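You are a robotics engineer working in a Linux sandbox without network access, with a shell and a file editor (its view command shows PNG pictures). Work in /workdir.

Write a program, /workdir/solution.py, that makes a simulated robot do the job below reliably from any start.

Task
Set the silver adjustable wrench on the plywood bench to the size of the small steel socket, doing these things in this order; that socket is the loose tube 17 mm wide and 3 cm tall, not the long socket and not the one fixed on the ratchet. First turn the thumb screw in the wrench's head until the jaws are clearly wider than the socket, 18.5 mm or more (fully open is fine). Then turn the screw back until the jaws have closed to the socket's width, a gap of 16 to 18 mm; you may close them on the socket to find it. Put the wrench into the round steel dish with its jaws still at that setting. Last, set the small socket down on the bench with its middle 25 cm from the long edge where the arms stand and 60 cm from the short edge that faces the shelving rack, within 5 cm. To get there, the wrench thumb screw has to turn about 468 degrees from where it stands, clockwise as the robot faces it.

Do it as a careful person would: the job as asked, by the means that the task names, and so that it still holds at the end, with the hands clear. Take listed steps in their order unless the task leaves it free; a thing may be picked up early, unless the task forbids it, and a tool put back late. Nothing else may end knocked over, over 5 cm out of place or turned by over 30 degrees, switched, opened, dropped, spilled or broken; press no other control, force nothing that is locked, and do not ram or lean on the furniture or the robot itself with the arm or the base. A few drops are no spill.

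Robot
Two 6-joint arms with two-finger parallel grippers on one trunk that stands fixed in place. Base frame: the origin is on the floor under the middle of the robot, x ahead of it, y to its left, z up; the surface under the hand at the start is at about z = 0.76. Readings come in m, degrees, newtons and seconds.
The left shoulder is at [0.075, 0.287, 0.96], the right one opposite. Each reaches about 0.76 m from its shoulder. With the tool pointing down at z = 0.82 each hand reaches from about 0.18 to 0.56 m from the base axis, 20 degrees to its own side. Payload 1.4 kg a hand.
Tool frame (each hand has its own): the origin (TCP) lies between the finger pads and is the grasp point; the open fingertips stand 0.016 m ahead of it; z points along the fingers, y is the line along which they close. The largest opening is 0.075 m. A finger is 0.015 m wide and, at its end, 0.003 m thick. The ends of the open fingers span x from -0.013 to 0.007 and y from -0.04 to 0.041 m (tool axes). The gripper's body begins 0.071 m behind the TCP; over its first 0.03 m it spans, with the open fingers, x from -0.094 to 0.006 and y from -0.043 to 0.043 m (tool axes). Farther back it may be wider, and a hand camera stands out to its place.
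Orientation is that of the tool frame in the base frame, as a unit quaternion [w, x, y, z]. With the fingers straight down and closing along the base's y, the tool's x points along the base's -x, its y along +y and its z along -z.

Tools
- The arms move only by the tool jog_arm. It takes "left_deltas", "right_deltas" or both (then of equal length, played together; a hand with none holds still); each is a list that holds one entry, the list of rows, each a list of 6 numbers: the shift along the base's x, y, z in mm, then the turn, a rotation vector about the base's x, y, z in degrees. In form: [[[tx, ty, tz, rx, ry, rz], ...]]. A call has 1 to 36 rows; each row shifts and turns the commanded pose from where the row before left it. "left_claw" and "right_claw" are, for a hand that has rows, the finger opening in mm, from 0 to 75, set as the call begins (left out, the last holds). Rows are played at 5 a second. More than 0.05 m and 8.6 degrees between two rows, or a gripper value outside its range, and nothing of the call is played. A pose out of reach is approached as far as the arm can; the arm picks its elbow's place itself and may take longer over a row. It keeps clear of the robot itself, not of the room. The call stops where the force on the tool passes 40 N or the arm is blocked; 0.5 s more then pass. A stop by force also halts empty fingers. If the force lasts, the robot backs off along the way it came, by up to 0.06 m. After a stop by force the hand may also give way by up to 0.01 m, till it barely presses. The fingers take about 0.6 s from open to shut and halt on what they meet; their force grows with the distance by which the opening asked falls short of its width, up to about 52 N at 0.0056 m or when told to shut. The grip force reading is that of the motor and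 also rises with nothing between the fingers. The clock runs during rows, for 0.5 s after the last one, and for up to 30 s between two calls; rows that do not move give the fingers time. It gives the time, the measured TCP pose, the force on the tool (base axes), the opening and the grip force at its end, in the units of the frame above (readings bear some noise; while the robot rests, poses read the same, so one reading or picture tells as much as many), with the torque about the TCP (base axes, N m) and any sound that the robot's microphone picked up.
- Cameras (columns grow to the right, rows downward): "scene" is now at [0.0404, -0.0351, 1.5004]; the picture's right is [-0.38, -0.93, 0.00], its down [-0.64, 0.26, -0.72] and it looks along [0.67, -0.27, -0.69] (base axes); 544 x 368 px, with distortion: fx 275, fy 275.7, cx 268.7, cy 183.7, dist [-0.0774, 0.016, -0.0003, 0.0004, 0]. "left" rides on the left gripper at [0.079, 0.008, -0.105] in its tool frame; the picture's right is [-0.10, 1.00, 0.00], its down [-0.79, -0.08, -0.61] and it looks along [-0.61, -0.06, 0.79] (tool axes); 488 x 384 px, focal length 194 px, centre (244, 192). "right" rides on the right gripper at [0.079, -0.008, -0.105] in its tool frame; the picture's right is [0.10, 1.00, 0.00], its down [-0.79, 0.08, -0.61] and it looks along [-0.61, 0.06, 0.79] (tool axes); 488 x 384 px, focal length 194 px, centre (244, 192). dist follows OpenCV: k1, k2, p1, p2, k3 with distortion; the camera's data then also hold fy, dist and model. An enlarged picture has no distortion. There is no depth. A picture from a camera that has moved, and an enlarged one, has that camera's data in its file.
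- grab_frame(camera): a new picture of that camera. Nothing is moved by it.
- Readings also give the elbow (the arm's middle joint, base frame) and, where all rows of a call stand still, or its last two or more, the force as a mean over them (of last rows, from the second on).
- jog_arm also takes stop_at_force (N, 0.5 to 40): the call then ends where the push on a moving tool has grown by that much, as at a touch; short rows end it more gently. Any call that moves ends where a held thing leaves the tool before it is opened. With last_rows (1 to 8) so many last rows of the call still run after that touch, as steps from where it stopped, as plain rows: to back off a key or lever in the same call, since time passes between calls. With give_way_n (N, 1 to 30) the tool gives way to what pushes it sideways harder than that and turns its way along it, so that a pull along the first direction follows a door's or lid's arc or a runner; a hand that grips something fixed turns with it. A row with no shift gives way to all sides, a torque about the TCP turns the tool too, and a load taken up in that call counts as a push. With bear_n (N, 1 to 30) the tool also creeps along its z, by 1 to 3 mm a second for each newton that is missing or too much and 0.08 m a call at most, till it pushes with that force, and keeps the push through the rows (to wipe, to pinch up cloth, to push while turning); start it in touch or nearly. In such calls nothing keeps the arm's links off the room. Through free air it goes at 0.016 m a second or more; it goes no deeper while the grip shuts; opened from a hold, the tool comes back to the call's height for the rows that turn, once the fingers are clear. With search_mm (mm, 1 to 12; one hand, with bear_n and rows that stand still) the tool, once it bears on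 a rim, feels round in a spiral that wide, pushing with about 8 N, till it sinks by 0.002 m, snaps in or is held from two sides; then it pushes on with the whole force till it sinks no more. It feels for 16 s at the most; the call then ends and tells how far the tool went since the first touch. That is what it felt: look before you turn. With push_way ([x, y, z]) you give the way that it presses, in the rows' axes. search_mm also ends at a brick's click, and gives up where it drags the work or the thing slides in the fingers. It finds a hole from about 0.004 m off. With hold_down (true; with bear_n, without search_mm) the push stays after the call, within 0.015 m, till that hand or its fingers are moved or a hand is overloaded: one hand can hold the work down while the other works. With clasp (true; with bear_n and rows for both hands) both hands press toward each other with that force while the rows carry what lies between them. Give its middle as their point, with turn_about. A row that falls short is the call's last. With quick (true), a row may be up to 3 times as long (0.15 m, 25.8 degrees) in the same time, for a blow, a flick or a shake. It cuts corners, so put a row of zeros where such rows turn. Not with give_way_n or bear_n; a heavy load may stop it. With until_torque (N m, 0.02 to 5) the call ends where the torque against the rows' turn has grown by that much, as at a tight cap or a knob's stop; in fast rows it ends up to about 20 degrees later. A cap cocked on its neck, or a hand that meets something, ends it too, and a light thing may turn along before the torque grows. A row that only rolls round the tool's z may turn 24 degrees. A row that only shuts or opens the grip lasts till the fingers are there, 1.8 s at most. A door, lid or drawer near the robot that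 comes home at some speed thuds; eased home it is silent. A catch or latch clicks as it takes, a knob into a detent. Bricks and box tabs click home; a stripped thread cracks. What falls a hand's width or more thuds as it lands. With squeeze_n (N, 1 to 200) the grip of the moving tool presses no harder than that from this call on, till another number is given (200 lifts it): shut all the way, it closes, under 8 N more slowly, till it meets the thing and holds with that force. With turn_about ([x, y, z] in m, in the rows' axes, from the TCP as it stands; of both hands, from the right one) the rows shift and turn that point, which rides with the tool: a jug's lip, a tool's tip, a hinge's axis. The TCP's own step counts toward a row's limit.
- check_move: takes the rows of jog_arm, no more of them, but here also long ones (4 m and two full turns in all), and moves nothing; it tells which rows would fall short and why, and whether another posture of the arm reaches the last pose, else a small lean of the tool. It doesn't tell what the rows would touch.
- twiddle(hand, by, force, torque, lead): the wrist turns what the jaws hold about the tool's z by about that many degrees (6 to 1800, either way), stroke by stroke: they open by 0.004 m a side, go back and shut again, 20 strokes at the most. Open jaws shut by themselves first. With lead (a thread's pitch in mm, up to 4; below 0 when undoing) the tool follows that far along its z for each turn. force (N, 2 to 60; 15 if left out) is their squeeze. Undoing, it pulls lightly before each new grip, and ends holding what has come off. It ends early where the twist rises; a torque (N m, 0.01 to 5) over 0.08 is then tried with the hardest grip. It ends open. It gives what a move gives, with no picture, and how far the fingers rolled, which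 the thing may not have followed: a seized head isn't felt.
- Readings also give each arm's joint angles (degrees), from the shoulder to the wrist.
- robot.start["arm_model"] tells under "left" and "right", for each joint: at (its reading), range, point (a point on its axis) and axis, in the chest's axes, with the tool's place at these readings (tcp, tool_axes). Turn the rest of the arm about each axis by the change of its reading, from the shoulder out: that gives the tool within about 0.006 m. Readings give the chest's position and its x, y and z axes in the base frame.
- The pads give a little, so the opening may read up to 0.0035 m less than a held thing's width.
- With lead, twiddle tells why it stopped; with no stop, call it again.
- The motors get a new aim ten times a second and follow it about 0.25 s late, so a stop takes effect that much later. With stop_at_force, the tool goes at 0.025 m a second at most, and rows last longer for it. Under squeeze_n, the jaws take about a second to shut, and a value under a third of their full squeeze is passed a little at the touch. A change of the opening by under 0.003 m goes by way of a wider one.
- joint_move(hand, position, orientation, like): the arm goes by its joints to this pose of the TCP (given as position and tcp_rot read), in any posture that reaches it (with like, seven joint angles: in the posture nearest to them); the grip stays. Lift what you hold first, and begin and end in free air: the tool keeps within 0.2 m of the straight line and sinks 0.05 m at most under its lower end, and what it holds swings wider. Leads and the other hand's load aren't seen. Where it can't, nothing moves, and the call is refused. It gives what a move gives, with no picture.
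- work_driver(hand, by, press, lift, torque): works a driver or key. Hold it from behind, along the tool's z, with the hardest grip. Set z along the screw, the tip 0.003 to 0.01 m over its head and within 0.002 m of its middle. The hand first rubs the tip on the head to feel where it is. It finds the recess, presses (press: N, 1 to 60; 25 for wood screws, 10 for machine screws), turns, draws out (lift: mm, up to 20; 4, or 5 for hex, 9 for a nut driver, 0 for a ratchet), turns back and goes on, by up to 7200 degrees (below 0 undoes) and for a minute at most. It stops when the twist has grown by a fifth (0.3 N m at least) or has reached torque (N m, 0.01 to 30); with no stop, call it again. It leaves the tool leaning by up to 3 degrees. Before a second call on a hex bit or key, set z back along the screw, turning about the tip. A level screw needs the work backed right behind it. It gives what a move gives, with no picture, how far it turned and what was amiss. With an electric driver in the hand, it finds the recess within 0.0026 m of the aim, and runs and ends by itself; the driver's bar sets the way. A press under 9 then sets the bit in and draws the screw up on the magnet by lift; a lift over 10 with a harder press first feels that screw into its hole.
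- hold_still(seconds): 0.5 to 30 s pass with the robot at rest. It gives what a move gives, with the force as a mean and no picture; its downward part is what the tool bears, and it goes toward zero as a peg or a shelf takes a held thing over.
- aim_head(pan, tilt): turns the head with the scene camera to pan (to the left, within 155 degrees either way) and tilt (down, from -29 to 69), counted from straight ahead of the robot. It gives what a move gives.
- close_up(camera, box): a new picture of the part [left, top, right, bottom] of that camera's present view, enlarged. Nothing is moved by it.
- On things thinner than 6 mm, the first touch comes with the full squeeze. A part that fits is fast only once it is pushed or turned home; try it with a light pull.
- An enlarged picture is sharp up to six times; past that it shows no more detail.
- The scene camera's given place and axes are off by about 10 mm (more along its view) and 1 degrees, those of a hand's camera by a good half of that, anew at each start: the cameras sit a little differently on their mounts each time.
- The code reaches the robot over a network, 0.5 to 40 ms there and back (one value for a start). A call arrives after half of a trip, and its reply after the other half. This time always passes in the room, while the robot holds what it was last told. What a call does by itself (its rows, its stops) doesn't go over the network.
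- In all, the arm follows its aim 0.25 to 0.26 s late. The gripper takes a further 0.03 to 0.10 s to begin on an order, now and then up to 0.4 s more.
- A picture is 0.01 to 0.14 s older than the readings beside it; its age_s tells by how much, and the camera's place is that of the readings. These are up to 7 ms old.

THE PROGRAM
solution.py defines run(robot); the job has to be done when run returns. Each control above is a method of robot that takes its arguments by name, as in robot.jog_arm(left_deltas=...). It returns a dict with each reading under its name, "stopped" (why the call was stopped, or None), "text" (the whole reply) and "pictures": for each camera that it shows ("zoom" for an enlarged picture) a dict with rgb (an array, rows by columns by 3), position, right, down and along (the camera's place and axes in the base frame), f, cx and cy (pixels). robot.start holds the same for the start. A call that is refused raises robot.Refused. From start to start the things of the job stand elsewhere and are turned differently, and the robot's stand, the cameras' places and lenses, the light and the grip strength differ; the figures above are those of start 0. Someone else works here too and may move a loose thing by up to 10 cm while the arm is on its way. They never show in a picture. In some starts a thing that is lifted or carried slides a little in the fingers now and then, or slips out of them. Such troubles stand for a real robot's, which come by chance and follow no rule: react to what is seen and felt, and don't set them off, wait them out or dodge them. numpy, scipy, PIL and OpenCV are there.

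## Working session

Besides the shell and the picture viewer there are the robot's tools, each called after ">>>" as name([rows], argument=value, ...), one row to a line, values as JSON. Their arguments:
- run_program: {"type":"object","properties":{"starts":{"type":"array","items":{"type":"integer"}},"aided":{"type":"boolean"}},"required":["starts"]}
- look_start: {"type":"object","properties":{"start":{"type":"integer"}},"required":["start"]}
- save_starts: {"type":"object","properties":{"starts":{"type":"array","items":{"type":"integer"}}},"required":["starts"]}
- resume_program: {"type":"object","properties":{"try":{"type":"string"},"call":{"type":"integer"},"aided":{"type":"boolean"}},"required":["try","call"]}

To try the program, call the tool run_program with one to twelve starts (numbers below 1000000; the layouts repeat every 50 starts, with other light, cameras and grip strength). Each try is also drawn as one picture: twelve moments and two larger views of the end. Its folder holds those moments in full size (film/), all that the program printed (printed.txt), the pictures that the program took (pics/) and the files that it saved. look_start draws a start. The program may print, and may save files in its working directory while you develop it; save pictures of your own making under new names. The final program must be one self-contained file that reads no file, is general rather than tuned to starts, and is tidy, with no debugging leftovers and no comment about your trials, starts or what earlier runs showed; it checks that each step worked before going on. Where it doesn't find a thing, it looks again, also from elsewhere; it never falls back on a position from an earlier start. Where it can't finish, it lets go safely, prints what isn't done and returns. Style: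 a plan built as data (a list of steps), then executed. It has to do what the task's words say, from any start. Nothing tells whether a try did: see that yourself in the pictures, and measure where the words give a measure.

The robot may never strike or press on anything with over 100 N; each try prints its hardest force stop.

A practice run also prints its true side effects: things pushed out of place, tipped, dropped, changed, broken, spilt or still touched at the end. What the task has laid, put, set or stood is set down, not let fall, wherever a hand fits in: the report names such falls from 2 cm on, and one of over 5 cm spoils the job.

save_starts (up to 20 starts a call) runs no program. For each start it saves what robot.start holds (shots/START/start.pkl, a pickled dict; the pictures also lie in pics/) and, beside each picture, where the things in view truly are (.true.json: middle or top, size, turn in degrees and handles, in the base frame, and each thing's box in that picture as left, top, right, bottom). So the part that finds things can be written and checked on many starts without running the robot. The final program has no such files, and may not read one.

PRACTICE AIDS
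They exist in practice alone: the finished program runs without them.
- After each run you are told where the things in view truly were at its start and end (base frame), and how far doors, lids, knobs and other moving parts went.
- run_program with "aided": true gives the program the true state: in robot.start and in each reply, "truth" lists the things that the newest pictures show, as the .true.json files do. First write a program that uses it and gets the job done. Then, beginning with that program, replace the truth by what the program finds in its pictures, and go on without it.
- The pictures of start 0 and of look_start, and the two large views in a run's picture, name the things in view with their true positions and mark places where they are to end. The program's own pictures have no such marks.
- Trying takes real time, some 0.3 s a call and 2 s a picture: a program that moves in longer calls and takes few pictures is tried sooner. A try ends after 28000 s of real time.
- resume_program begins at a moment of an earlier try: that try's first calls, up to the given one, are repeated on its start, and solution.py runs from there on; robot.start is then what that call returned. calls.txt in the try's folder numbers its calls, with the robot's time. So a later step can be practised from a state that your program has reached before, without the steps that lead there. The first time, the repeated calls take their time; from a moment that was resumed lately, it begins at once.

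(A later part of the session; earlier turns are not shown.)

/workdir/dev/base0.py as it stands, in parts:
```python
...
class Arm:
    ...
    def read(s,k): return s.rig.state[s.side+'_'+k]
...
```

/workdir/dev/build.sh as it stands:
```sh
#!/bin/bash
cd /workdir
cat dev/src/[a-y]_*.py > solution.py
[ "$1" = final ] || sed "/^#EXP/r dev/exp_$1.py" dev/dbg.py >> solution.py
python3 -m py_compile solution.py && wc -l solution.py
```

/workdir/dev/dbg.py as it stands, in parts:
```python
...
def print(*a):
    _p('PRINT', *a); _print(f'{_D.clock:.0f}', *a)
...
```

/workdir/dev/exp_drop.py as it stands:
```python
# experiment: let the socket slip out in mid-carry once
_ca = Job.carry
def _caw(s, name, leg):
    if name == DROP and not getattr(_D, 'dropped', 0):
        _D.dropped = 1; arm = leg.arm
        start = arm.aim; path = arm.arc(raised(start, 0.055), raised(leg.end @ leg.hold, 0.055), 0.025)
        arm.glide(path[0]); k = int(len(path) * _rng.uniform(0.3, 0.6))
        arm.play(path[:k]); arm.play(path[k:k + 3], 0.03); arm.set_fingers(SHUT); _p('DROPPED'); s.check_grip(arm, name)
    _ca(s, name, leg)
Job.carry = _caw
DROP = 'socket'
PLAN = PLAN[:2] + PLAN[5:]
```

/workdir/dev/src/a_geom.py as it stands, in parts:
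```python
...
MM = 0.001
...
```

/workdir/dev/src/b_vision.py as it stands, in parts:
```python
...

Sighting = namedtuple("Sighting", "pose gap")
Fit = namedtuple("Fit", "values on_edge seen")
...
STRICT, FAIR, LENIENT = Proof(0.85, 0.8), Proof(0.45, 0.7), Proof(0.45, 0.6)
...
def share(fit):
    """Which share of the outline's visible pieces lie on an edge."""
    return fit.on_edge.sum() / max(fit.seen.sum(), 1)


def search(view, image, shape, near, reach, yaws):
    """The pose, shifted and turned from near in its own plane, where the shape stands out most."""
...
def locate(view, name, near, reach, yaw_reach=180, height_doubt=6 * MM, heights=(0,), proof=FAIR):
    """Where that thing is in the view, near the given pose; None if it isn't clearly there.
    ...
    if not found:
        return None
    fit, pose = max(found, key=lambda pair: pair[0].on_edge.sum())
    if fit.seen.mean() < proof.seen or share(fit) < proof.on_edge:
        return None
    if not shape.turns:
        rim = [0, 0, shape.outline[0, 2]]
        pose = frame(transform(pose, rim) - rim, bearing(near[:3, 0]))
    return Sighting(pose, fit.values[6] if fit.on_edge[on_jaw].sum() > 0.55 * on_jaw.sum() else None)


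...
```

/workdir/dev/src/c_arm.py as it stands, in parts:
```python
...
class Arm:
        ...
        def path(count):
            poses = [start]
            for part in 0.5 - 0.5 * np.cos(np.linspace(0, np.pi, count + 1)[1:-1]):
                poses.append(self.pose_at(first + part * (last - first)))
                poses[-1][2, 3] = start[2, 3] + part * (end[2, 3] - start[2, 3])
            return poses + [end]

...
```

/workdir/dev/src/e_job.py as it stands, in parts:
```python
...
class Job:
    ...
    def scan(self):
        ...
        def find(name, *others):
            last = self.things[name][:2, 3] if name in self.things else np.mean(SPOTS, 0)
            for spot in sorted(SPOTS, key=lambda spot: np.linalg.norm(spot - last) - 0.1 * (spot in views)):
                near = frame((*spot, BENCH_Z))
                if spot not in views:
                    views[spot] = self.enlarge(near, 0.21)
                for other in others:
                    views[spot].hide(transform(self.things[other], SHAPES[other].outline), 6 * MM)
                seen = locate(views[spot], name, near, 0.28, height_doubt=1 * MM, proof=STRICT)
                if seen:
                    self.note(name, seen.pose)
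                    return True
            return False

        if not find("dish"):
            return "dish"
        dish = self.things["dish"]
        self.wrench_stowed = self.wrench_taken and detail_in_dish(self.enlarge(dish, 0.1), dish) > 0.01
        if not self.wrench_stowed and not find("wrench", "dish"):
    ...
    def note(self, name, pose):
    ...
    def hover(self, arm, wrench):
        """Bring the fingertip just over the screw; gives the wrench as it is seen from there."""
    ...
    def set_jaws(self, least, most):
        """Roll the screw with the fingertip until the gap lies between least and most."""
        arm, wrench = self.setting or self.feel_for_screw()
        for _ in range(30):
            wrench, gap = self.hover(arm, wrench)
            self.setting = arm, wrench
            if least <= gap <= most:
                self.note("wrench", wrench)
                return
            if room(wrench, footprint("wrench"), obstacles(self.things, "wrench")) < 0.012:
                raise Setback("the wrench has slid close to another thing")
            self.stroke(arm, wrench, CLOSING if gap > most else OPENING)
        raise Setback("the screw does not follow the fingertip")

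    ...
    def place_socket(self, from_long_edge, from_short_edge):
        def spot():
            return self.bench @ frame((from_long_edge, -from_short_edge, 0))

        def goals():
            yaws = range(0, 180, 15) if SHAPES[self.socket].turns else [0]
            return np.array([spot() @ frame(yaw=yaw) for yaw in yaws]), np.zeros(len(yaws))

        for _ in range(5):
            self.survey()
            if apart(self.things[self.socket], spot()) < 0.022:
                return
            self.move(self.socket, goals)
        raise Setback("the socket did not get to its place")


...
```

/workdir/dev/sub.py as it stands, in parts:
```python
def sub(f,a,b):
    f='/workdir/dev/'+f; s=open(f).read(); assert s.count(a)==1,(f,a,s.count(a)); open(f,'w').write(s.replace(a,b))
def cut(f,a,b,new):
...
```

```bash
cd /workdir; grep -h "scan socket [01]" runs/01[6-9]*/log.txt | awk '{print $(NF>0?6:6)}' | sort | uniq -c | tr '\n' ' '; echo; grep "scan socket [01]\|scan fallen socket [01]" runs/022_start96/log.txt | cut -c1-120; grep -h "straddle off\|placed" runs/022*/log.txt | cut -c1-100; grep -h "look fallen" runs/022*/log.txt | cut -c1-120
```

```text
      1 0.80       2 0.85       1 0.86       1 0.88       1 0.89       2 0.90       3 0.96       2 0.98     252 1.00 
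  16.6 #13 scan socket 1.00 1.00 [ 313.1 -119.5  760. ] err [ 2.1  9.5 -0. ] 
  55.0 #50 scan fallen socket 1.00 1.00 [375.3  48.5 760. ] err [ -8.7 -20.5  -0. ] 
  98.7 #85 scan socket 1.00 0.81 [507.5 131.7 760. ] err [-10.5 -21.3  -0. ] 
 112.5 #97 scan socket 1.00 0.81 [507.6 131.6 760. ] err [-10.4 -21.4  -0. ] 
 133.4 #111 scan socket 1.00 0.81 [507.5 131.6 760. ] err [-10.5 -21.4  -0. ] 
 150.9 #123 scan socket 1.00 0.81 [507.6 131.6 760. ] err [-10.4 -21.4  -0. ] 
 164.1 #135 scan socket 1.00 0.81 [507.5 131.6 760. ] err [-10.5 -21.4  -0. ] 
 177.4 #157 scan fallen socket 1.00 0.95 [518.7 138.1 759.9] err [  0.7 -14.9  -0.1] 
  29.9 #28    straddle off [-5.9 -3.3 -3.3]
  38.7 #41    straddle off [-1.6 -0.9 -3. ]
  52.2 #39    straddle off [-12.8   5.7  -2.7]
  61.1 #51    straddle off [-2.9 -0.7 -2.1]
 122.2 #123 placed judged [ -2.4 -18.3] true [-19. -19.]
  28.7 #24    straddle off [-2.9  4.2 -3.6]
  58.6 #45    straddle off [-1.8  1.9 -3.4]
  85.0 #65 placed judged [-8.   2.2] true [-13.   4.]
  29.2 #24    straddle off [-6.   3.2 -3. ]
  37.0 #35    straddle off [-1.   0.3 -3.4]
 101.9 #109 placed judged [ -4.8 -11.9] true [-8. -8.]
  34.6 #26    straddle off [ 0.1  5.9 -1.9]
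 177.4 #157 placed judged [ -0.1 -18.5] true [ -2. -17.]
  87.2 #77 look fallen socket 1.00 0.90 [539.1  95.  764.1] err [  7.1 -15.    4.1] 
  91.5 #83 look fallen socket 1.00 0.94 [538.5  98.  764.9] err [  6.5 -12.    4.9] 
  63.9 #61 look fallen socket 1.00 0.85 [291.3 -64.5 761.5] err [ -8.7 -18.5   1.5] 
  65.8 #64 look fallen socket 1.00 0.94 [290.1 -62.4 765.6] err [ -9.9 -16.4   5.6] 
  64.5 #52 look fallen socket 1.00 0.85 [385.   53.2 757.8] err [  1.  -15.8  -2.2] 
  66.7 #55 look fallen socket 1.00 0.82 [384.6  55.1 756.8] err [  0.6 -13.9  -3.2] 
```

```bash
cd /workdir/dev; cat > /tmp/e.py <<'E'
import sys; sys.path.insert(0,'/workdir/dev')
from sub import sub,cut
sub('src/b_vision.py','"Sighting", "pose gap"','"Sighting", "pose gap share"')
sub('src/b_vision.py','''    return Sighting(pose, fit.values[6] if fit.on_edge[on_jaw].sum() > 0.55 * on_jaw.sum() else None)
''','''    jaw_shows = fit.on_edge[on_jaw].sum() > 0.55 * on_jaw.sum()
    return Sighting(pose, fit.values[6] if jaw_shows else None, share(fit))
''')
sub('src/e_job.py','''                seen = locate(views[spot], name, near, 0.28, height_doubt=1 * MM, proof=STRICT)
                if seen:
                    self.note(name, seen.pose)
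                    return True
            return False
''','''                seen = locate(views[spot], name, near, 0.28, height_doubt=1 * MM, proof=STRICT)
                if seen:
                    self.note(name, seen.pose)
                    if name == "socket":
                        fallen = locate(views[spot], "fallen socket", seen.pose, 0.03, height_doubt=1 * MM)
                        if fallen and fallen.share > seen.share:
                            self.note("fallen socket", fallen.pose)
                    return True
            return False
''')
sub('src/e_job.py','''            wrench, gap = self.hover(arm, wrench)
''','''            wrench, gap, _ = self.hover(arm, wrench)
''')
sub('src/e_job.py','spot()) < 0.022','spot()) < 0.025')
E
python3 /tmp/e.py; sed "s/DROP = 'socket'/DROP = 'wrench'/; s/PLAN\[5:\]/PLAN[4:5] + PLAN[6:]/; s/uniform(0.3, 0.6)/uniform(0.4, 0.9)/; s/0.055/0.075/g" exp_drop.py > exp_dropw.py; ./build.sh dropw
```

```text
1290 solution.py
```

>>> run_program(starts=[52,53,56,60,63,64], aided=true)

```text
start 52: the program ran to its end; ended at 61 s after 57 calls; force stops 0; side effects: wrench was dropped, not set down; adjustable wrench was let fall 7 cm into its place; picture: runs/023_start52/film.png
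truly, at the start (base frame, m): adjustable wrench middle [0.428, 0.102, 0.765], turned -67.0 degrees; steel parts dish middle [0.556, -0.135, 0.781], turned -144.0 degrees; small 7/16 inch socket middle [0.372, -0.047, 0.774], turned 48.0 degrees; plywood bench top top [0.55, 0.06, 0.76], turned -90.0 degrees
truly, at the end (base frame, m): wrench thumb screw middle [0.496, -0.045, 0.765], turned to 1657.1 degrees (shut 0.0, open 2276.0); adjustable wrench middle [0.478, -0.08, 0.765], turned 62.0 degrees; steel parts dish middle [0.556, -0.135, 0.781], turned -144.0 degrees; small 7/16 inch socket middle [0.372, -0.047, 0.774], turned 48.0 degrees; plywood bench top top [0.55, 0.06, 0.76], turned -90.0 degrees
truly, parts that move: wrench thumb screw turns from 0 (shut) to 2276 (open) degrees: 1657.1 at the start, 1657.1 to 1657.1 on the way, 1657.1 at the end; wrench sliding jaw slides from 0 (shut) to 22 (open) mm: 15.7 at the start, 15.6 to 15.7 on the way, 15.7 at the end
46 Setback while trying to put the wrench into the dish: the wrench is not in the fingers
54 Setback while trying to put the wrench into the dish: neither arm has a way to move the wrench
54 Setback while trying to put the wrench into the dish: neither arm has a way to move the wrench
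54 Setback while trying to put the wrench into the dish: neither arm has a way to move the wrench
54 Setback while trying to put the wrench into the dish: neither arm has a way to move the wrench
54 Setback while trying to put the wrench into the dish: neither arm has a way to move the wrench
54 Setback while trying to put the wrench into the dish: neither arm has a way to move the wrench
54 Setback while trying to put the wrench into the dish: neither arm has a way to move the wrench
54 Not done: put the wrench into the dish; take the hands away

start 53: the program ran to its end; ended at 101 s after 83 calls; force stops 0; side effects: none; picture: runs/023_start53/film.png
truly, at the start (base frame, m): adjustable wrench middle [0.517, 0.086, 0.765], turned -134.0 degrees; steel parts dish middle [0.624, -0.176, 0.781], turned 150.0 degrees; small 7/16 inch socket middle [0.482, -0.144, 0.774], turned -88.0 degrees; plywood bench top top [0.55, 0.06, 0.76], turned -90.0 degrees; wrench sliding jaw middle [0.485, 0.037, 0.766], slid to 0.0157 (shut 0.0, open 0.022)
truly, at the end (base frame, m): wrench thumb screw middle [0.62, -0.184, 0.786], turned to 1657.1 degrees (shut 0.0, open 2276.0); adjustable wrench middle [0.656, -0.172, 0.796], turned -163.0 degrees; steel parts dish middle [0.624, -0.176, 0.781], turned 150.0 degrees; small 7/16 inch socket middle [0.482, -0.144, 0.774], turned -88.0 degrees; plywood bench top top [0.55, 0.06, 0.76], turned -90.0 degrees
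truly, parts that move: wrench sliding jaw slides from 0 (shut) to 22 (open) mm: 15.7 at the start, 15.6 to 15.7 on the way, 15.6 at the end; wrench thumb screw turns from 0 (shut) to 2276 (open) degrees: 1657.1 at the start, 1657.1 to 1657.1 on the way, 1657.1 at the end; hose connector release collar slides from 0 (shut) to 4 (open) mm: -0 at the start, -0 to -0 on the way, -0 at the end; red supply valve lever turns from 0 (shut) to 90 (open) degrees: 0 at the start, 0 to 0 on the way, 0 at the end; blue bleed cock turns from 0 (shut) to 90 (open) degrees: 0 at the start, 0 to 0 on the way, 0 at the end
42 Setback while trying to put the wrench into the dish: the wrench is not in the fingers
101 Done.

start 56: the program ran to its end; ended at 122 s after 88 calls; force stops 0; side effects: none; picture: runs/023_start56/film.png
truly, at the start (base frame, m): adjustable wrench middle [0.554, 0.152, 0.765], turned -74.0 degrees; steel parts dish middle [0.524, -0.166, 0.781], turned -174.0 degrees; small 7/16 inch socket middle [0.449, -0.019, 0.774], turned -79.0 degrees; plywood bench top top [0.55, 0.06, 0.76], turned -90.0 degrees
truly, at the end (base frame, m): wrench thumb screw middle [0.516, -0.182, 0.785], turned to 1657.1 degrees (shut 0.0, open 2276.0); adjustable wrench middle [0.535, -0.149, 0.794], turned -121.0 degrees; steel parts dish middle [0.524, -0.166, 0.781], turned -174.0 degrees; small 7/16 inch socket middle [0.449, -0.019, 0.774], turned -79.0 degrees; plywood bench top top [0.55, 0.06, 0.76], turned -90.0 degrees
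truly, parts that move: wrench thumb screw turns from 0 (shut) to 2276 (open) degrees: 1657.1 at the start, 1657.1 to 1657.1 on the way, 1657.1 at the end; wrench sliding jaw slides from 0 (shut) to 22 (open) mm: 15.7 at the start, 15.6 to 15.7 on the way, 15.6 at the end; hose connector release collar slides from 0 (shut) to 4 (open) mm: -0 at the start, -0 to -0 on the way, -0 at the end
28 Setback while trying to put the wrench into the dish: the place is out of the left arm's reach
63 Setback while trying to put the wrench into the dish: the wrench is not in the fingers
122 Done.

start 60: the program ran to its end; ended at 51 s after 37 calls; force stops 0; side effects: wrench was dropped, not set down; adjustable wrench was let fall 5 cm into its place; picture: runs/023_start60/film.png
truly, at the start (base frame, m): adjustable wrench middle [0.455, -0.022, 0.765], turned -137.0 degrees; steel parts dish middle [0.577, -0.229, 0.781], turned -78.0 degrees; small 7/16 inch socket middle [0.358, -0.165, 0.774], turned -146.0 degrees; plywood bench top top [0.55, -0.04, 0.76], turned -90.0 degrees; wrench sliding jaw middle [0.421, -0.07, 0.766], slid to 0.0157 (shut 0.0, open 0.022)
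truly, at the end (base frame, m): wrench thumb screw middle [0.567, -0.215, 0.786], turned to 1657.1 degrees (shut 0.0, open 2276.0); adjustable wrench middle [0.602, -0.202, 0.796], turned -161.0 degrees; steel parts dish middle [0.578, -0.229, 0.781], turned -77.0 degrees; small 7/16 inch socket middle [0.358, -0.165, 0.774], turned -146.0 degrees; plywood bench top top [0.55, -0.04, 0.76], turned -90.0 degrees
truly, parts that move: wrench sliding jaw slides from 0 (shut) to 22 (open) mm: 15.7 at the start, 15.6 to 15.7 on the way, 15.6 at the end; wrench thumb screw turns from 0 (shut) to 2276 (open) degrees: 1657.1 at the start, 1657.1 to 1657.1 on the way, 1657.1 at the end; hose connector release collar slides from 0 (shut) to 4 (open) mm: -0 at the start, -0 to -0 on the way, -0 at the end; red supply valve lever turns from 0 (shut) to 90 (open) degrees: 0 at the start, 0 to 0 on the way, 0 at the end
45 Setback while trying to put the wrench into the dish: the wrench is not in the fingers
51 Done.

start 63: the program ran to its end; ended at 54 s after 40 calls; force stops 0; side effects: wrench was dropped, not set down; adjustable wrench was let fall 5 cm into its place; picture: runs/023_start63/film.png
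truly, at the start (base frame, m): adjustable wrench middle [0.413, 0.007, 0.765], turned -74.0 degrees; steel parts dish middle [0.451, -0.278, 0.781], turned -118.0 degrees; small 7/16 inch socket middle [0.241, -0.075, 0.774], turned -144.0 degrees; plywood bench top top [0.45, -0.04, 0.76], turned -90.0 degrees
truly, at the end (base frame, m): wrench thumb screw middle [0.458, -0.251, 0.788], turned to 1660.1 degrees (shut 0.0, open 2276.0); adjustable wrench middle [0.493, -0.238, 0.8], turned -160.0 degrees; steel parts dish middle [0.451, -0.278, 0.781], turned -118.0 degrees; small 7/16 inch socket middle [0.241, -0.075, 0.774], turned -144.0 degrees; plywood bench top top [0.45, -0.04, 0.76], turned -90.0 degrees; wrench sliding jaw middle [0.446, -0.267, 0.781], slid to 0.0157 (shut 0.0, open 0.022)
truly, parts that move: wrench thumb screw turns from 0 (shut) to 2276 (open) degrees: 1657.1 at the start, 1657.1 to 1660.1 on the way, 1660.1 at the end; wrench sliding jaw slides from 0 (shut) to 22 (open) mm: 15.7 at the start, 15.6 to 15.7 on the way, 15.7 at the end; hose connector release collar slides from 0 (shut) to 4 (open) mm: -0 at the start, -0 to -0 on the way, -0 at the end; red supply valve lever turns from 0 (shut) to 90 (open) degrees: 0 at the start, 0 to 0 on the way, 0 at the end
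49 Setback while trying to put the wrench into the dish: the wrench is not in the fingers
54 Done.

start 64: the program ran to its end; ended at 98 s after 74 calls; force stops 0; side effects: none; picture: runs/023_start64/film.png
truly, at the start (base frame, m): adjustable wrench middle [0.432, 0.031, 0.765], turned -69.0 degrees; steel parts dish middle [0.415, -0.189, 0.781], turned 99.0 degrees; small 7/16 inch socket middle [0.304, 0.011, 0.774], turned 58.0 degrees; plywood bench top top [0.45, 0.01, 0.76], turned -90.0 degrees
truly, at the end (base frame, m): wrench thumb screw middle [0.403, -0.195, 0.785], turned to 1657.1 degrees (shut 0.0, open 2276.0); adjustable wrench middle [0.438, -0.182, 0.794], turned -162.0 degrees; steel parts dish middle [0.415, -0.189, 0.781], turned 99.0 degrees; small 7/16 inch socket middle [0.304, 0.011, 0.774], turned 58.0 degrees; plywood bench top top [0.45, 0.01, 0.76], turned -90.0 degrees; wrench sliding jaw middle [0.389, -0.211, 0.781], slid to 0.0156 (shut 0.0, open 0.022)
truly, parts that move: wrench thumb screw turns from 0 (shut) to 2276 (open) degrees: 1657.1 at the start, 1657.1 to 1657.1 on the way, 1657.1 at the end; wrench sliding jaw slides from 0 (shut) to 22 (open) mm: 15.7 at the start, 15.6 to 15.7 on the way, 15.6 at the end; hose connector release collar slides from 0 (shut) to 4 (open) mm: -0 at the start, -0 to -0 on the way, -0 at the end
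48 Setback while trying to put the wrench into the dish: the wrench is not in the fingers
98 Done.
```

```bash
cd /workdir/dev; ./build.sh
```

```text
1278 solution.py
```

>>> run_program(starts=[155,205,255,305,355,309,346,320], aided=true)

```text
start 155: the program ran to its end; ended at 375 s after 323 calls; force stops 0; side effects: none; picture: runs/024_start155/film.png
truly, at the start (base frame, m): adjustable wrench middle [0.622, 0.029, 0.765], turned -72.0 degrees; steel parts dish middle [0.451, -0.19, 0.781], turned -45.0 degrees; small 7/16 inch socket middle [0.51, -0.021, 0.774], turned -61.0 degrees; plywood bench top top [0.55, 0.06, 0.76], turned -90.0 degrees
truly, at the end (base frame, m): adjustable wrench middle [0.472, -0.188, 0.794], turned 179.0 degrees; steel parts dish middle [0.451, -0.19, 0.781], turned -45.0 degrees; small 7/16 inch socket middle [0.564, 0.201, 0.774], turned -2.0 degrees; plywood bench top top [0.55, 0.06, 0.76], turned -90.0 degrees; wrench sliding jaw middle [0.417, -0.2, 0.781], slid to 0.0172 (shut 0.0, open 0.022)
truly, parts that move: wrench thumb screw turns from 0 (shut) to 2276 (open) degrees: 1657.1 at the start, 1656.8 to 2129.8 on the way, 1820.5 at the end; hose connector release collar slides from 0 (shut) to 4 (open) mm: -0 at the start, -0 to -0 on the way, -0 at the end; wrench sliding jaw slides from 0 (shut) to 22 (open) mm: 15.7 at the start, 15.6 to 20.1 on the way, 17.2 at the end; ratchet square drive turns from 0 (shut) to 360 (open) degrees: -0 at the start, -0 to -0 on the way, -0 at the end
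315 Setback while trying to set the socket down at its place: the place is out of the left arm's reach
375 Done.

start 205: the program ran to its end; ended at 377 s after 335 calls; force stops 0; side effects: none; picture: runs/024_start205/film.png
truly, at the start (base frame, m): adjustable wrench middle [0.622, 0.029, 0.765], turned -72.0 degrees; steel parts dish middle [0.451, -0.19, 0.781], turned -45.0 degrees; small 7/16 inch socket middle [0.51, -0.021, 0.774], turned -61.0 degrees; plywood bench top top [0.55, 0.06, 0.76], turned -90.0 degrees
truly, at the end (base frame, m): adjustable wrench middle [0.473, -0.189, 0.794], turned 179.0 degrees; steel parts dish middle [0.451, -0.19, 0.781], turned -45.0 degrees; small 7/16 inch socket middle [0.565, 0.201, 0.774], turned -1.0 degrees; plywood bench top top [0.55, 0.06, 0.76], turned -90.0 degrees
truly, parts that move: wrench thumb screw turns from 0 (shut) to 2276 (open) degrees: 1657.1 at the start, 1656.6 to 2161.4 on the way, 1837 at the end; wrench sliding jaw slides from 0 (shut) to 22 (open) mm: 15.7 at the start, 15.6 to 20.4 on the way, 17.3 at the end; hose connector release collar slides from 0 (shut) to 4 (open) mm: -0 at the start, -0 to -0 on the way, -0 at the end; ratchet square drive turns from 0 (shut) to 360 (open) degrees: -0 at the start, -0 to -0 on the way, -0 at the end
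317 Setback while trying to set the socket down at its place: the place is out of the left arm's reach
377 Done.

start 255: the program ran to its end; ended at 367 s after 327 calls; force stops 0; side effects: none; picture: runs/024_start255/film.png
truly, at the start (base frame, m): adjustable wrench middle [0.622, 0.029, 0.765], turned -72.0 degrees; steel parts dish middle [0.451, -0.19, 0.781], turned -45.0 degrees; small 7/16 inch socket middle [0.51, -0.021, 0.774], turned -61.0 degrees; plywood bench top top [0.55, 0.06, 0.76], turned -90.0 degrees
truly, at the end (base frame, m): adjustable wrench middle [0.473, -0.187, 0.794], turned 179.0 degrees; steel parts dish middle [0.451, -0.19, 0.781], turned -45.0 degrees; small 7/16 inch socket middle [0.565, 0.204, 0.774], turned -1.0 degrees; plywood bench top top [0.55, 0.06, 0.76], turned -90.0 degrees; wrench sliding jaw middle [0.418, -0.2, 0.781], slid to 0.0173 (shut 0.0, open 0.022)
truly, parts that move: wrench thumb screw turns from 0 (shut) to 2276 (open) degrees: 1657.1 at the start, 1656.4 to 2164.5 on the way, 1832.2 at the end; wrench sliding jaw slides from 0 (shut) to 22 (open) mm: 15.7 at the start, 15.6 to 20.4 on the way, 17.3 at the end; hose connector release collar slides from 0 (shut) to 4 (open) mm: -0 at the start, -0 to -0 on the way, -0 at the end; ratchet square drive turns from 0 (shut) to 360 (open) degrees: -0 at the start, -0 to -0 on the way, -0 at the end
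310 Setback while trying to set the socket down at its place: the place is out of the left arm's reach
367 Done.

start 305: the program ran to its end; ended at 328 s after 292 calls; force stops 0; side effects: none; picture: runs/024_start305/film.png
truly, at the start (base frame, m): adjustable wrench middle [0.622, 0.029, 0.765], turned -72.0 degrees; steel parts dish middle [0.451, -0.19, 0.781], turned -45.0 degrees; small 7/16 inch socket middle [0.51, -0.021, 0.774], turned -61.0 degrees; plywood bench top top [0.55, 0.06, 0.76], turned -90.0 degrees
truly, at the end (base frame, m): adjustable wrench middle [0.471, -0.19, 0.794], turned 179.0 degrees; steel parts dish middle [0.451, -0.19, 0.781], turned -45.0 degrees; small 7/16 inch socket middle [0.574, 0.207, 0.774], turned -32.0 degrees; plywood bench top top [0.55, 0.06, 0.76], turned -90.0 degrees; wrench sliding jaw middle [0.416, -0.202, 0.781], slid to 0.0173 (shut 0.0, open 0.022)
truly, parts that move: wrench sliding jaw slides from 0 (shut) to 22 (open) mm: 15.7 at the start, 15.6 to 19.9 on the way, 17.3 at the end; wrench thumb screw turns from 0 (shut) to 2276 (open) degrees: 1657.1 at the start, 1656 to 2106.4 on the way, 1828.7 at the end; hose connector release collar slides from 0 (shut) to 4 (open) mm: -0 at the start, -0 to -0 on the way, -0 at the end; ratchet square drive turns from 0 (shut) to 360 (open) degrees: -0 at the start, -0 to -0 on the way, -0 at the end; pipe repair clamp sprung half turns from 0 (shut) to 60 (open) degrees: 16.4 at the start, 16.4 to 16.4 on the way, 16.4 at the end
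328 Done.

start 355: the program ran to its end; ended at 375 s after 320 calls; force stops 0; side effects: none; picture: runs/024_start355/film.png
truly, at the start (base frame, m): adjustable wrench middle [0.622, 0.029, 0.765], turned -72.0 degrees; steel parts dish middle [0.451, -0.19, 0.781], turned -45.0 degrees; small 7/16 inch socket middle [0.51, -0.021, 0.774], turned -61.0 degrees; plywood bench top top [0.55, 0.06, 0.76], turned -90.0 degrees
truly, at the end (base frame, m): adjustable wrench middle [0.527, -0.177, 0.794], turned 179.0 degrees; steel parts dish middle [0.506, -0.18, 0.781], turned -44.0 degrees; small 7/16 inch socket middle [0.566, 0.203, 0.774], turned -2.0 degrees; plywood bench top top [0.55, 0.06, 0.76], turned -90.0 degrees
truly, parts that move: wrench thumb screw turns from 0 (shut) to 2276 (open) degrees: 1657.1 at the start, 1652.7 to 2084.6 on the way, 1787.2 at the end; wrench sliding jaw slides from 0 (shut) to 22 (open) mm: 15.7 at the start, 15.6 to 19.7 on the way, 16.9 at the end; hose connector release collar slides from 0 (shut) to 4 (open) mm: -0 at the start, -0 to -0 on the way, -0 at the end
318 Setback while trying to set the socket down at its place: the place is out of the left arm's reach
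375 Done.

start 309: the program ran to its end; ended at 347 s after 302 calls; force stops 0; side effects: none; picture: runs/024_start309/film.png
truly, at the start (base frame, m): adjustable wrench middle [0.586, 0.056, 0.765], turned -85.0 degrees; steel parts dish middle [0.632, -0.227, 0.781], turned -115.0 degrees; small 7/16 inch socket middle [0.383, -0.165, 0.774], turned -73.0 degrees; plywood bench top top [0.55, 0.01, 0.76], turned -90.0 degrees
truly, at the end (base frame, m): adjustable wrench middle [0.659, -0.22, 0.795], turned -160.0 degrees; steel parts dish middle [0.632, -0.227, 0.781], turned -115.0 degrees; small 7/16 inch socket middle [0.572, 0.174, 0.774], turned 0.0 degrees; plywood bench top top [0.55, 0.01, 0.76], turned -90.0 degrees
truly, parts that move: wrench thumb screw turns from 0 (shut) to 2276 (open) degrees: 1657.1 at the start, 1657 to 2130.8 on the way, 1782.3 at the end; wrench sliding jaw slides from 0 (shut) to 22 (open) mm: 15.7 at the start, 15.6 to 20.1 on the way, 16.8 at the end; hose connector release collar slides from 0 (shut) to 4 (open) mm: -0 at the start, -0 to -0 on the way, -0 at the end; red supply valve lever turns from 0 (shut) to 90 (open) degrees: 0 at the start, 0 to 0 on the way, 0 at the end; blue bleed cock turns from 0 (shut) to 90 (open) degrees: 0 at the start, 0 to 0 on the way, 0 at the end; pipe repair clamp sprung half turns from 0 (shut) to 60 (open) degrees: 16.4 at the start, 16.4 to 16.4 on the way, 16.4 at the end
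347 Done.

start 346: the program ran to its end; ended at 338 s after 289 calls; force stops 0; side effects: none; picture: runs/024_start346/film.png
truly, at the start (base frame, m): adjustable wrench middle [0.566, -0.005, 0.765], turned -74.0 degrees; steel parts dish middle [0.561, -0.219, 0.781], turned 107.0 degrees; small 7/16 inch socket middle [0.311, -0.129, 0.774], turned 68.0 degrees; plywood bench top top [0.5, 0.01, 0.76], turned -90.0 degrees
truly, at the end (base frame, m): adjustable wrench middle [0.562, -0.149, 0.794], turned -162.0 degrees; steel parts dish middle [0.539, -0.154, 0.781], turned 109.0 degrees; small 7/16 inch socket middle [0.511, 0.151, 0.774], turned -83.0 degrees; plywood bench top top [0.5, 0.01, 0.76], turned -90.0 degrees
truly, parts that move: wrench thumb screw turns from 0 (shut) to 2276 (open) degrees: 1657.1 at the start, 1656.8 to 2169.5 on the way, 1837.5 at the end; wrench sliding jaw slides from 0 (shut) to 22 (open) mm: 15.7 at the start, 15.6 to 20.5 on the way, 17.4 at the end; hose connector release collar slides from 0 (shut) to 4 (open) mm: -0 at the start, -0 to -0 on the way, -0 at the end; red supply valve lever turns from 0 (shut) to 90 (open) degrees: 0 at the start, 0 to 0 on the way, 0 at the end
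338 Done.

start 320: the program ran to its end; ended at 362 s after 315 calls; force stops 0; side effects: none; picture: runs/024_start320/film.png
truly, at the start (base frame, m): adjustable wrench middle [0.408, 0.163, 0.765], turned -109.0 degrees; steel parts dish middle [0.588, -0.061, 0.781], turned 104.0 degrees; small 7/16 inch socket middle [0.547, 0.057, 0.774], turned 132.0 degrees; plywood bench top top [0.55, 0.06, 0.76], turned -90.0 degrees; wrench sliding jaw middle [0.4, 0.106, 0.766], slid to 0.0157 (shut 0.0, open 0.022)
truly, at the end (base frame, m): adjustable wrench middle [0.61, -0.058, 0.794], turned -158.0 degrees; steel parts dish middle [0.588, -0.061, 0.781], turned 104.0 degrees; small 7/16 inch socket middle [0.573, 0.219, 0.774], turned 146.0 degrees; plywood bench top top [0.55, 0.06, 0.76], turned -90.0 degrees
truly, parts that move: wrench sliding jaw slides from 0 (shut) to 22 (open) mm: 15.7 at the start, 15.6 to 20.2 on the way, 17.2 at the end; wrench thumb screw turns from 0 (shut) to 2276 (open) degrees: 1657.1 at the start, 1656.6 to 2135.3 on the way, 1818 at the end; hose connector release collar slides from 0 (shut) to 4 (open) mm: -0 at the start, -0 to -0 on the way, -0 at the end; red supply valve lever turns from 0 (shut) to 90 (open) degrees: 0 at the start, 0 to 0 on the way, 0 at the end; pipe repair clamp sprung half turns from 0 (shut) to 60 (open) degrees: 16.4 at the start, 16.4 to 16.4 on the way, 16.4 at the end
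361 Done.
```

```bash
cd /workdir; cat > dev/an4.py <<'E'
import glob,re,numpy as np
for f in sorted(glob.glob('/workdir/runs/0*/log.txt')):
    last={};legs=[]
    for l in open(f):
        t=l.split()[0]
        m=re.search(r'(scan|look|look_round|inspect) (dish|socket|wrench) [\d.]+ [\d.]+ \[(.*?)\] err \[(.*?)\]',l)
        if 'fingers to 0.0 ' in l and 'leg' in ''.join(legs[-1:]): last.pop(legs[-1].split()[3],None); last['skip']=legs[-1].split()[3]
        if ' leg ' in l: legs.append(l)
        if 'stroke' in l: last.pop('wrench',None)
        if m:
            p=np.array(m[3].split(),float)-np.array(m[4].split(),float);n=m[2]
            if n in last and np.linalg.norm(p-last[n][1])>25: print(f.split('/')[-2],n,'moved',(p-last[n][1])[:2].round(),'between',last[n][0],t,m[1],'legs at',[x.split()[0] for x in legs][:4])
            last[n]=(t,p)
E
python3 dev/an4.py | cut -c1-170
```

```text
013_start153 socket moved [ 49. -49.] between 57.6 356.2 scan legs at ['15.7', '35.8']Traceback (most recent call last):
  File "/workdir/dev/an4.py", line 5, in <module>
    t=l.split()[0]
      ~~~~~~~~~^^^
IndexError: list index out of range
```

```bash
cd /workdir; sed -i 's/t=l.split()\[0\]/t=(l.split() or [0])[0]/' dev/an4.py; python3 dev/an4.py | grep -v "^02[123].*socket moved\|^023.*wrench moved" | cut -c1-170; grep -c . /dev/null; for d in runs/01[4-9]* runs/024*; do grep -q "Done" $d/printed.txt && echo -n "${d##*start} "; done
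```

```text
013_start153 socket moved [ 49. -49.] between 57.6 356.2 scan legs at ['15.7', '35.8']
018_start155 socket moved [-122.    9.] between 48.4 94.5 scan legs at ['15.7', '48.4', '65.1']
018_start155 dish moved [  1. -69.] between 94.5 311.6 scan legs at ['15.7', '48.4', '65.1']
018_start202 dish moved [-70.   2.] between 15.9 62.7 scan legs at ['15.9', '37.6']
018_start205 socket moved [-47.  12.] between 16.1 43.3 look_round legs at ['16.1', '36.5']
018_start305 socket moved [-28.  -2.] between 15.8 40.1 look_round legs at ['15.8', '33.9']
022_start51 dish moved [56.  5.] between 16.4 58.5 scan legs at ['16.4', '42.9']
024_start346 dish moved [-22.  65.] between 64.5 237.1 scan legs at ['16.4', '37.8']
024_start355 dish moved [55. 10.] between 69.6 260.5 scan legs at ['16.9', '38.4', '47.6']
0
122 150 151 159 161 166 180 199 122 153 193 209 221 233 246 202 215 231 233 241 259 206 207 210 212 213 214 217 219 155 205 255 305 309 320 346 355 
```

```bash
cd /workdir; dev/build.sh final; awk 'length>108{print FILENAME":"FNR": "length}' dev/src/*.py | tr '\n' ' '; python3 -m pyflakes solution.py 2>&1 | head; python3 - <<'E'
import re
s=open('/workdir/solution.py').read()
names=set(re.findall(r'^(?:def |class |    def )(\w+)',s,re.M))|set(n for l in re.findall(r'^([A-Z_, ]+) =',s,re.M) for n in re.findall(r'\w+',l))|set(re.findall(r'self\.(\w+) =',s))
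print([n for n in names if len(re.findall(r'\b'+n+r'\b',s))<2])
E
awk 'length>108' dev/src/*.py
```

```text
1131 solution.py
dev/src/b_vision.py:197: 111 dev/src/c_arm.py:48: 111 dev/src/c_arm.py:77: 111 dev/src/c_arm.py:112: 109 dev/src/c_arm.py:128: 111 dev/src/d_plan.py:76: 119 dev/src/d_plan.py:79: 112 dev/src/e_job.py:159: 116 dev/src/e_job.py:162: 112 dev/src/e_job.py:186: 114 dev/src/e_job.py:365: 111 
python3.13: No module named pyflakes
['run']
    floor = sample(view.dark, view.project(transform(dish, np.dstack([xs, ys, np.full_like(xs, DISH_FLOOR)]))))
        shoulder = np.arctan2(out, up) - np.arctan2(FOREARM * np.sin(bend), UPPER_ARM + FOREARM * np.cos(bend))
                rows.append(np.r_[(pose[:3, 3] - self.aim[:3, 3]) / MM, turn_between(self.aim, pose)].tolist())
        fastest = max(max(np.linalg.norm(b[:3, 3] - a[:3, 3]) / step, np.linalg.norm(turn_between(a, b)) / 7)
            self.glide(frame(target[:3, :3] @ np.where(abs(miss) < 0.6 * np.array(slack), 0, miss)) @ self.aim)
    ease = np.minimum(arm.ease(tools), np.minimum(arm.ease(raised(tools, 0.04)), arm.ease(backed(tools, LOOK_HEIGHT))))
    cost[np.isfinite(cost)] += shortage(room(tools[np.isfinite(cost)], hand_points(OPEN), around), 0.006, 0.035)
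        view.hide(transform(load, SHAPES[name].outline[8:15] if name == "wrench" else SHAPES[name].outline), 6 * MM)
            seen = other != name and locate(view, other, under, 0.16, proof=FAIR if other == "dish" else STRICT)
            seen = name == "socket" and self.glance(arm, name, between, 0.025, height_doubt=3 * MM, proof=LENIENT)
            return poses, shortage(np.linalg.norm(tails - self.things[self.socket][:2, 3], axis=1), 0.03, 0.13)
```

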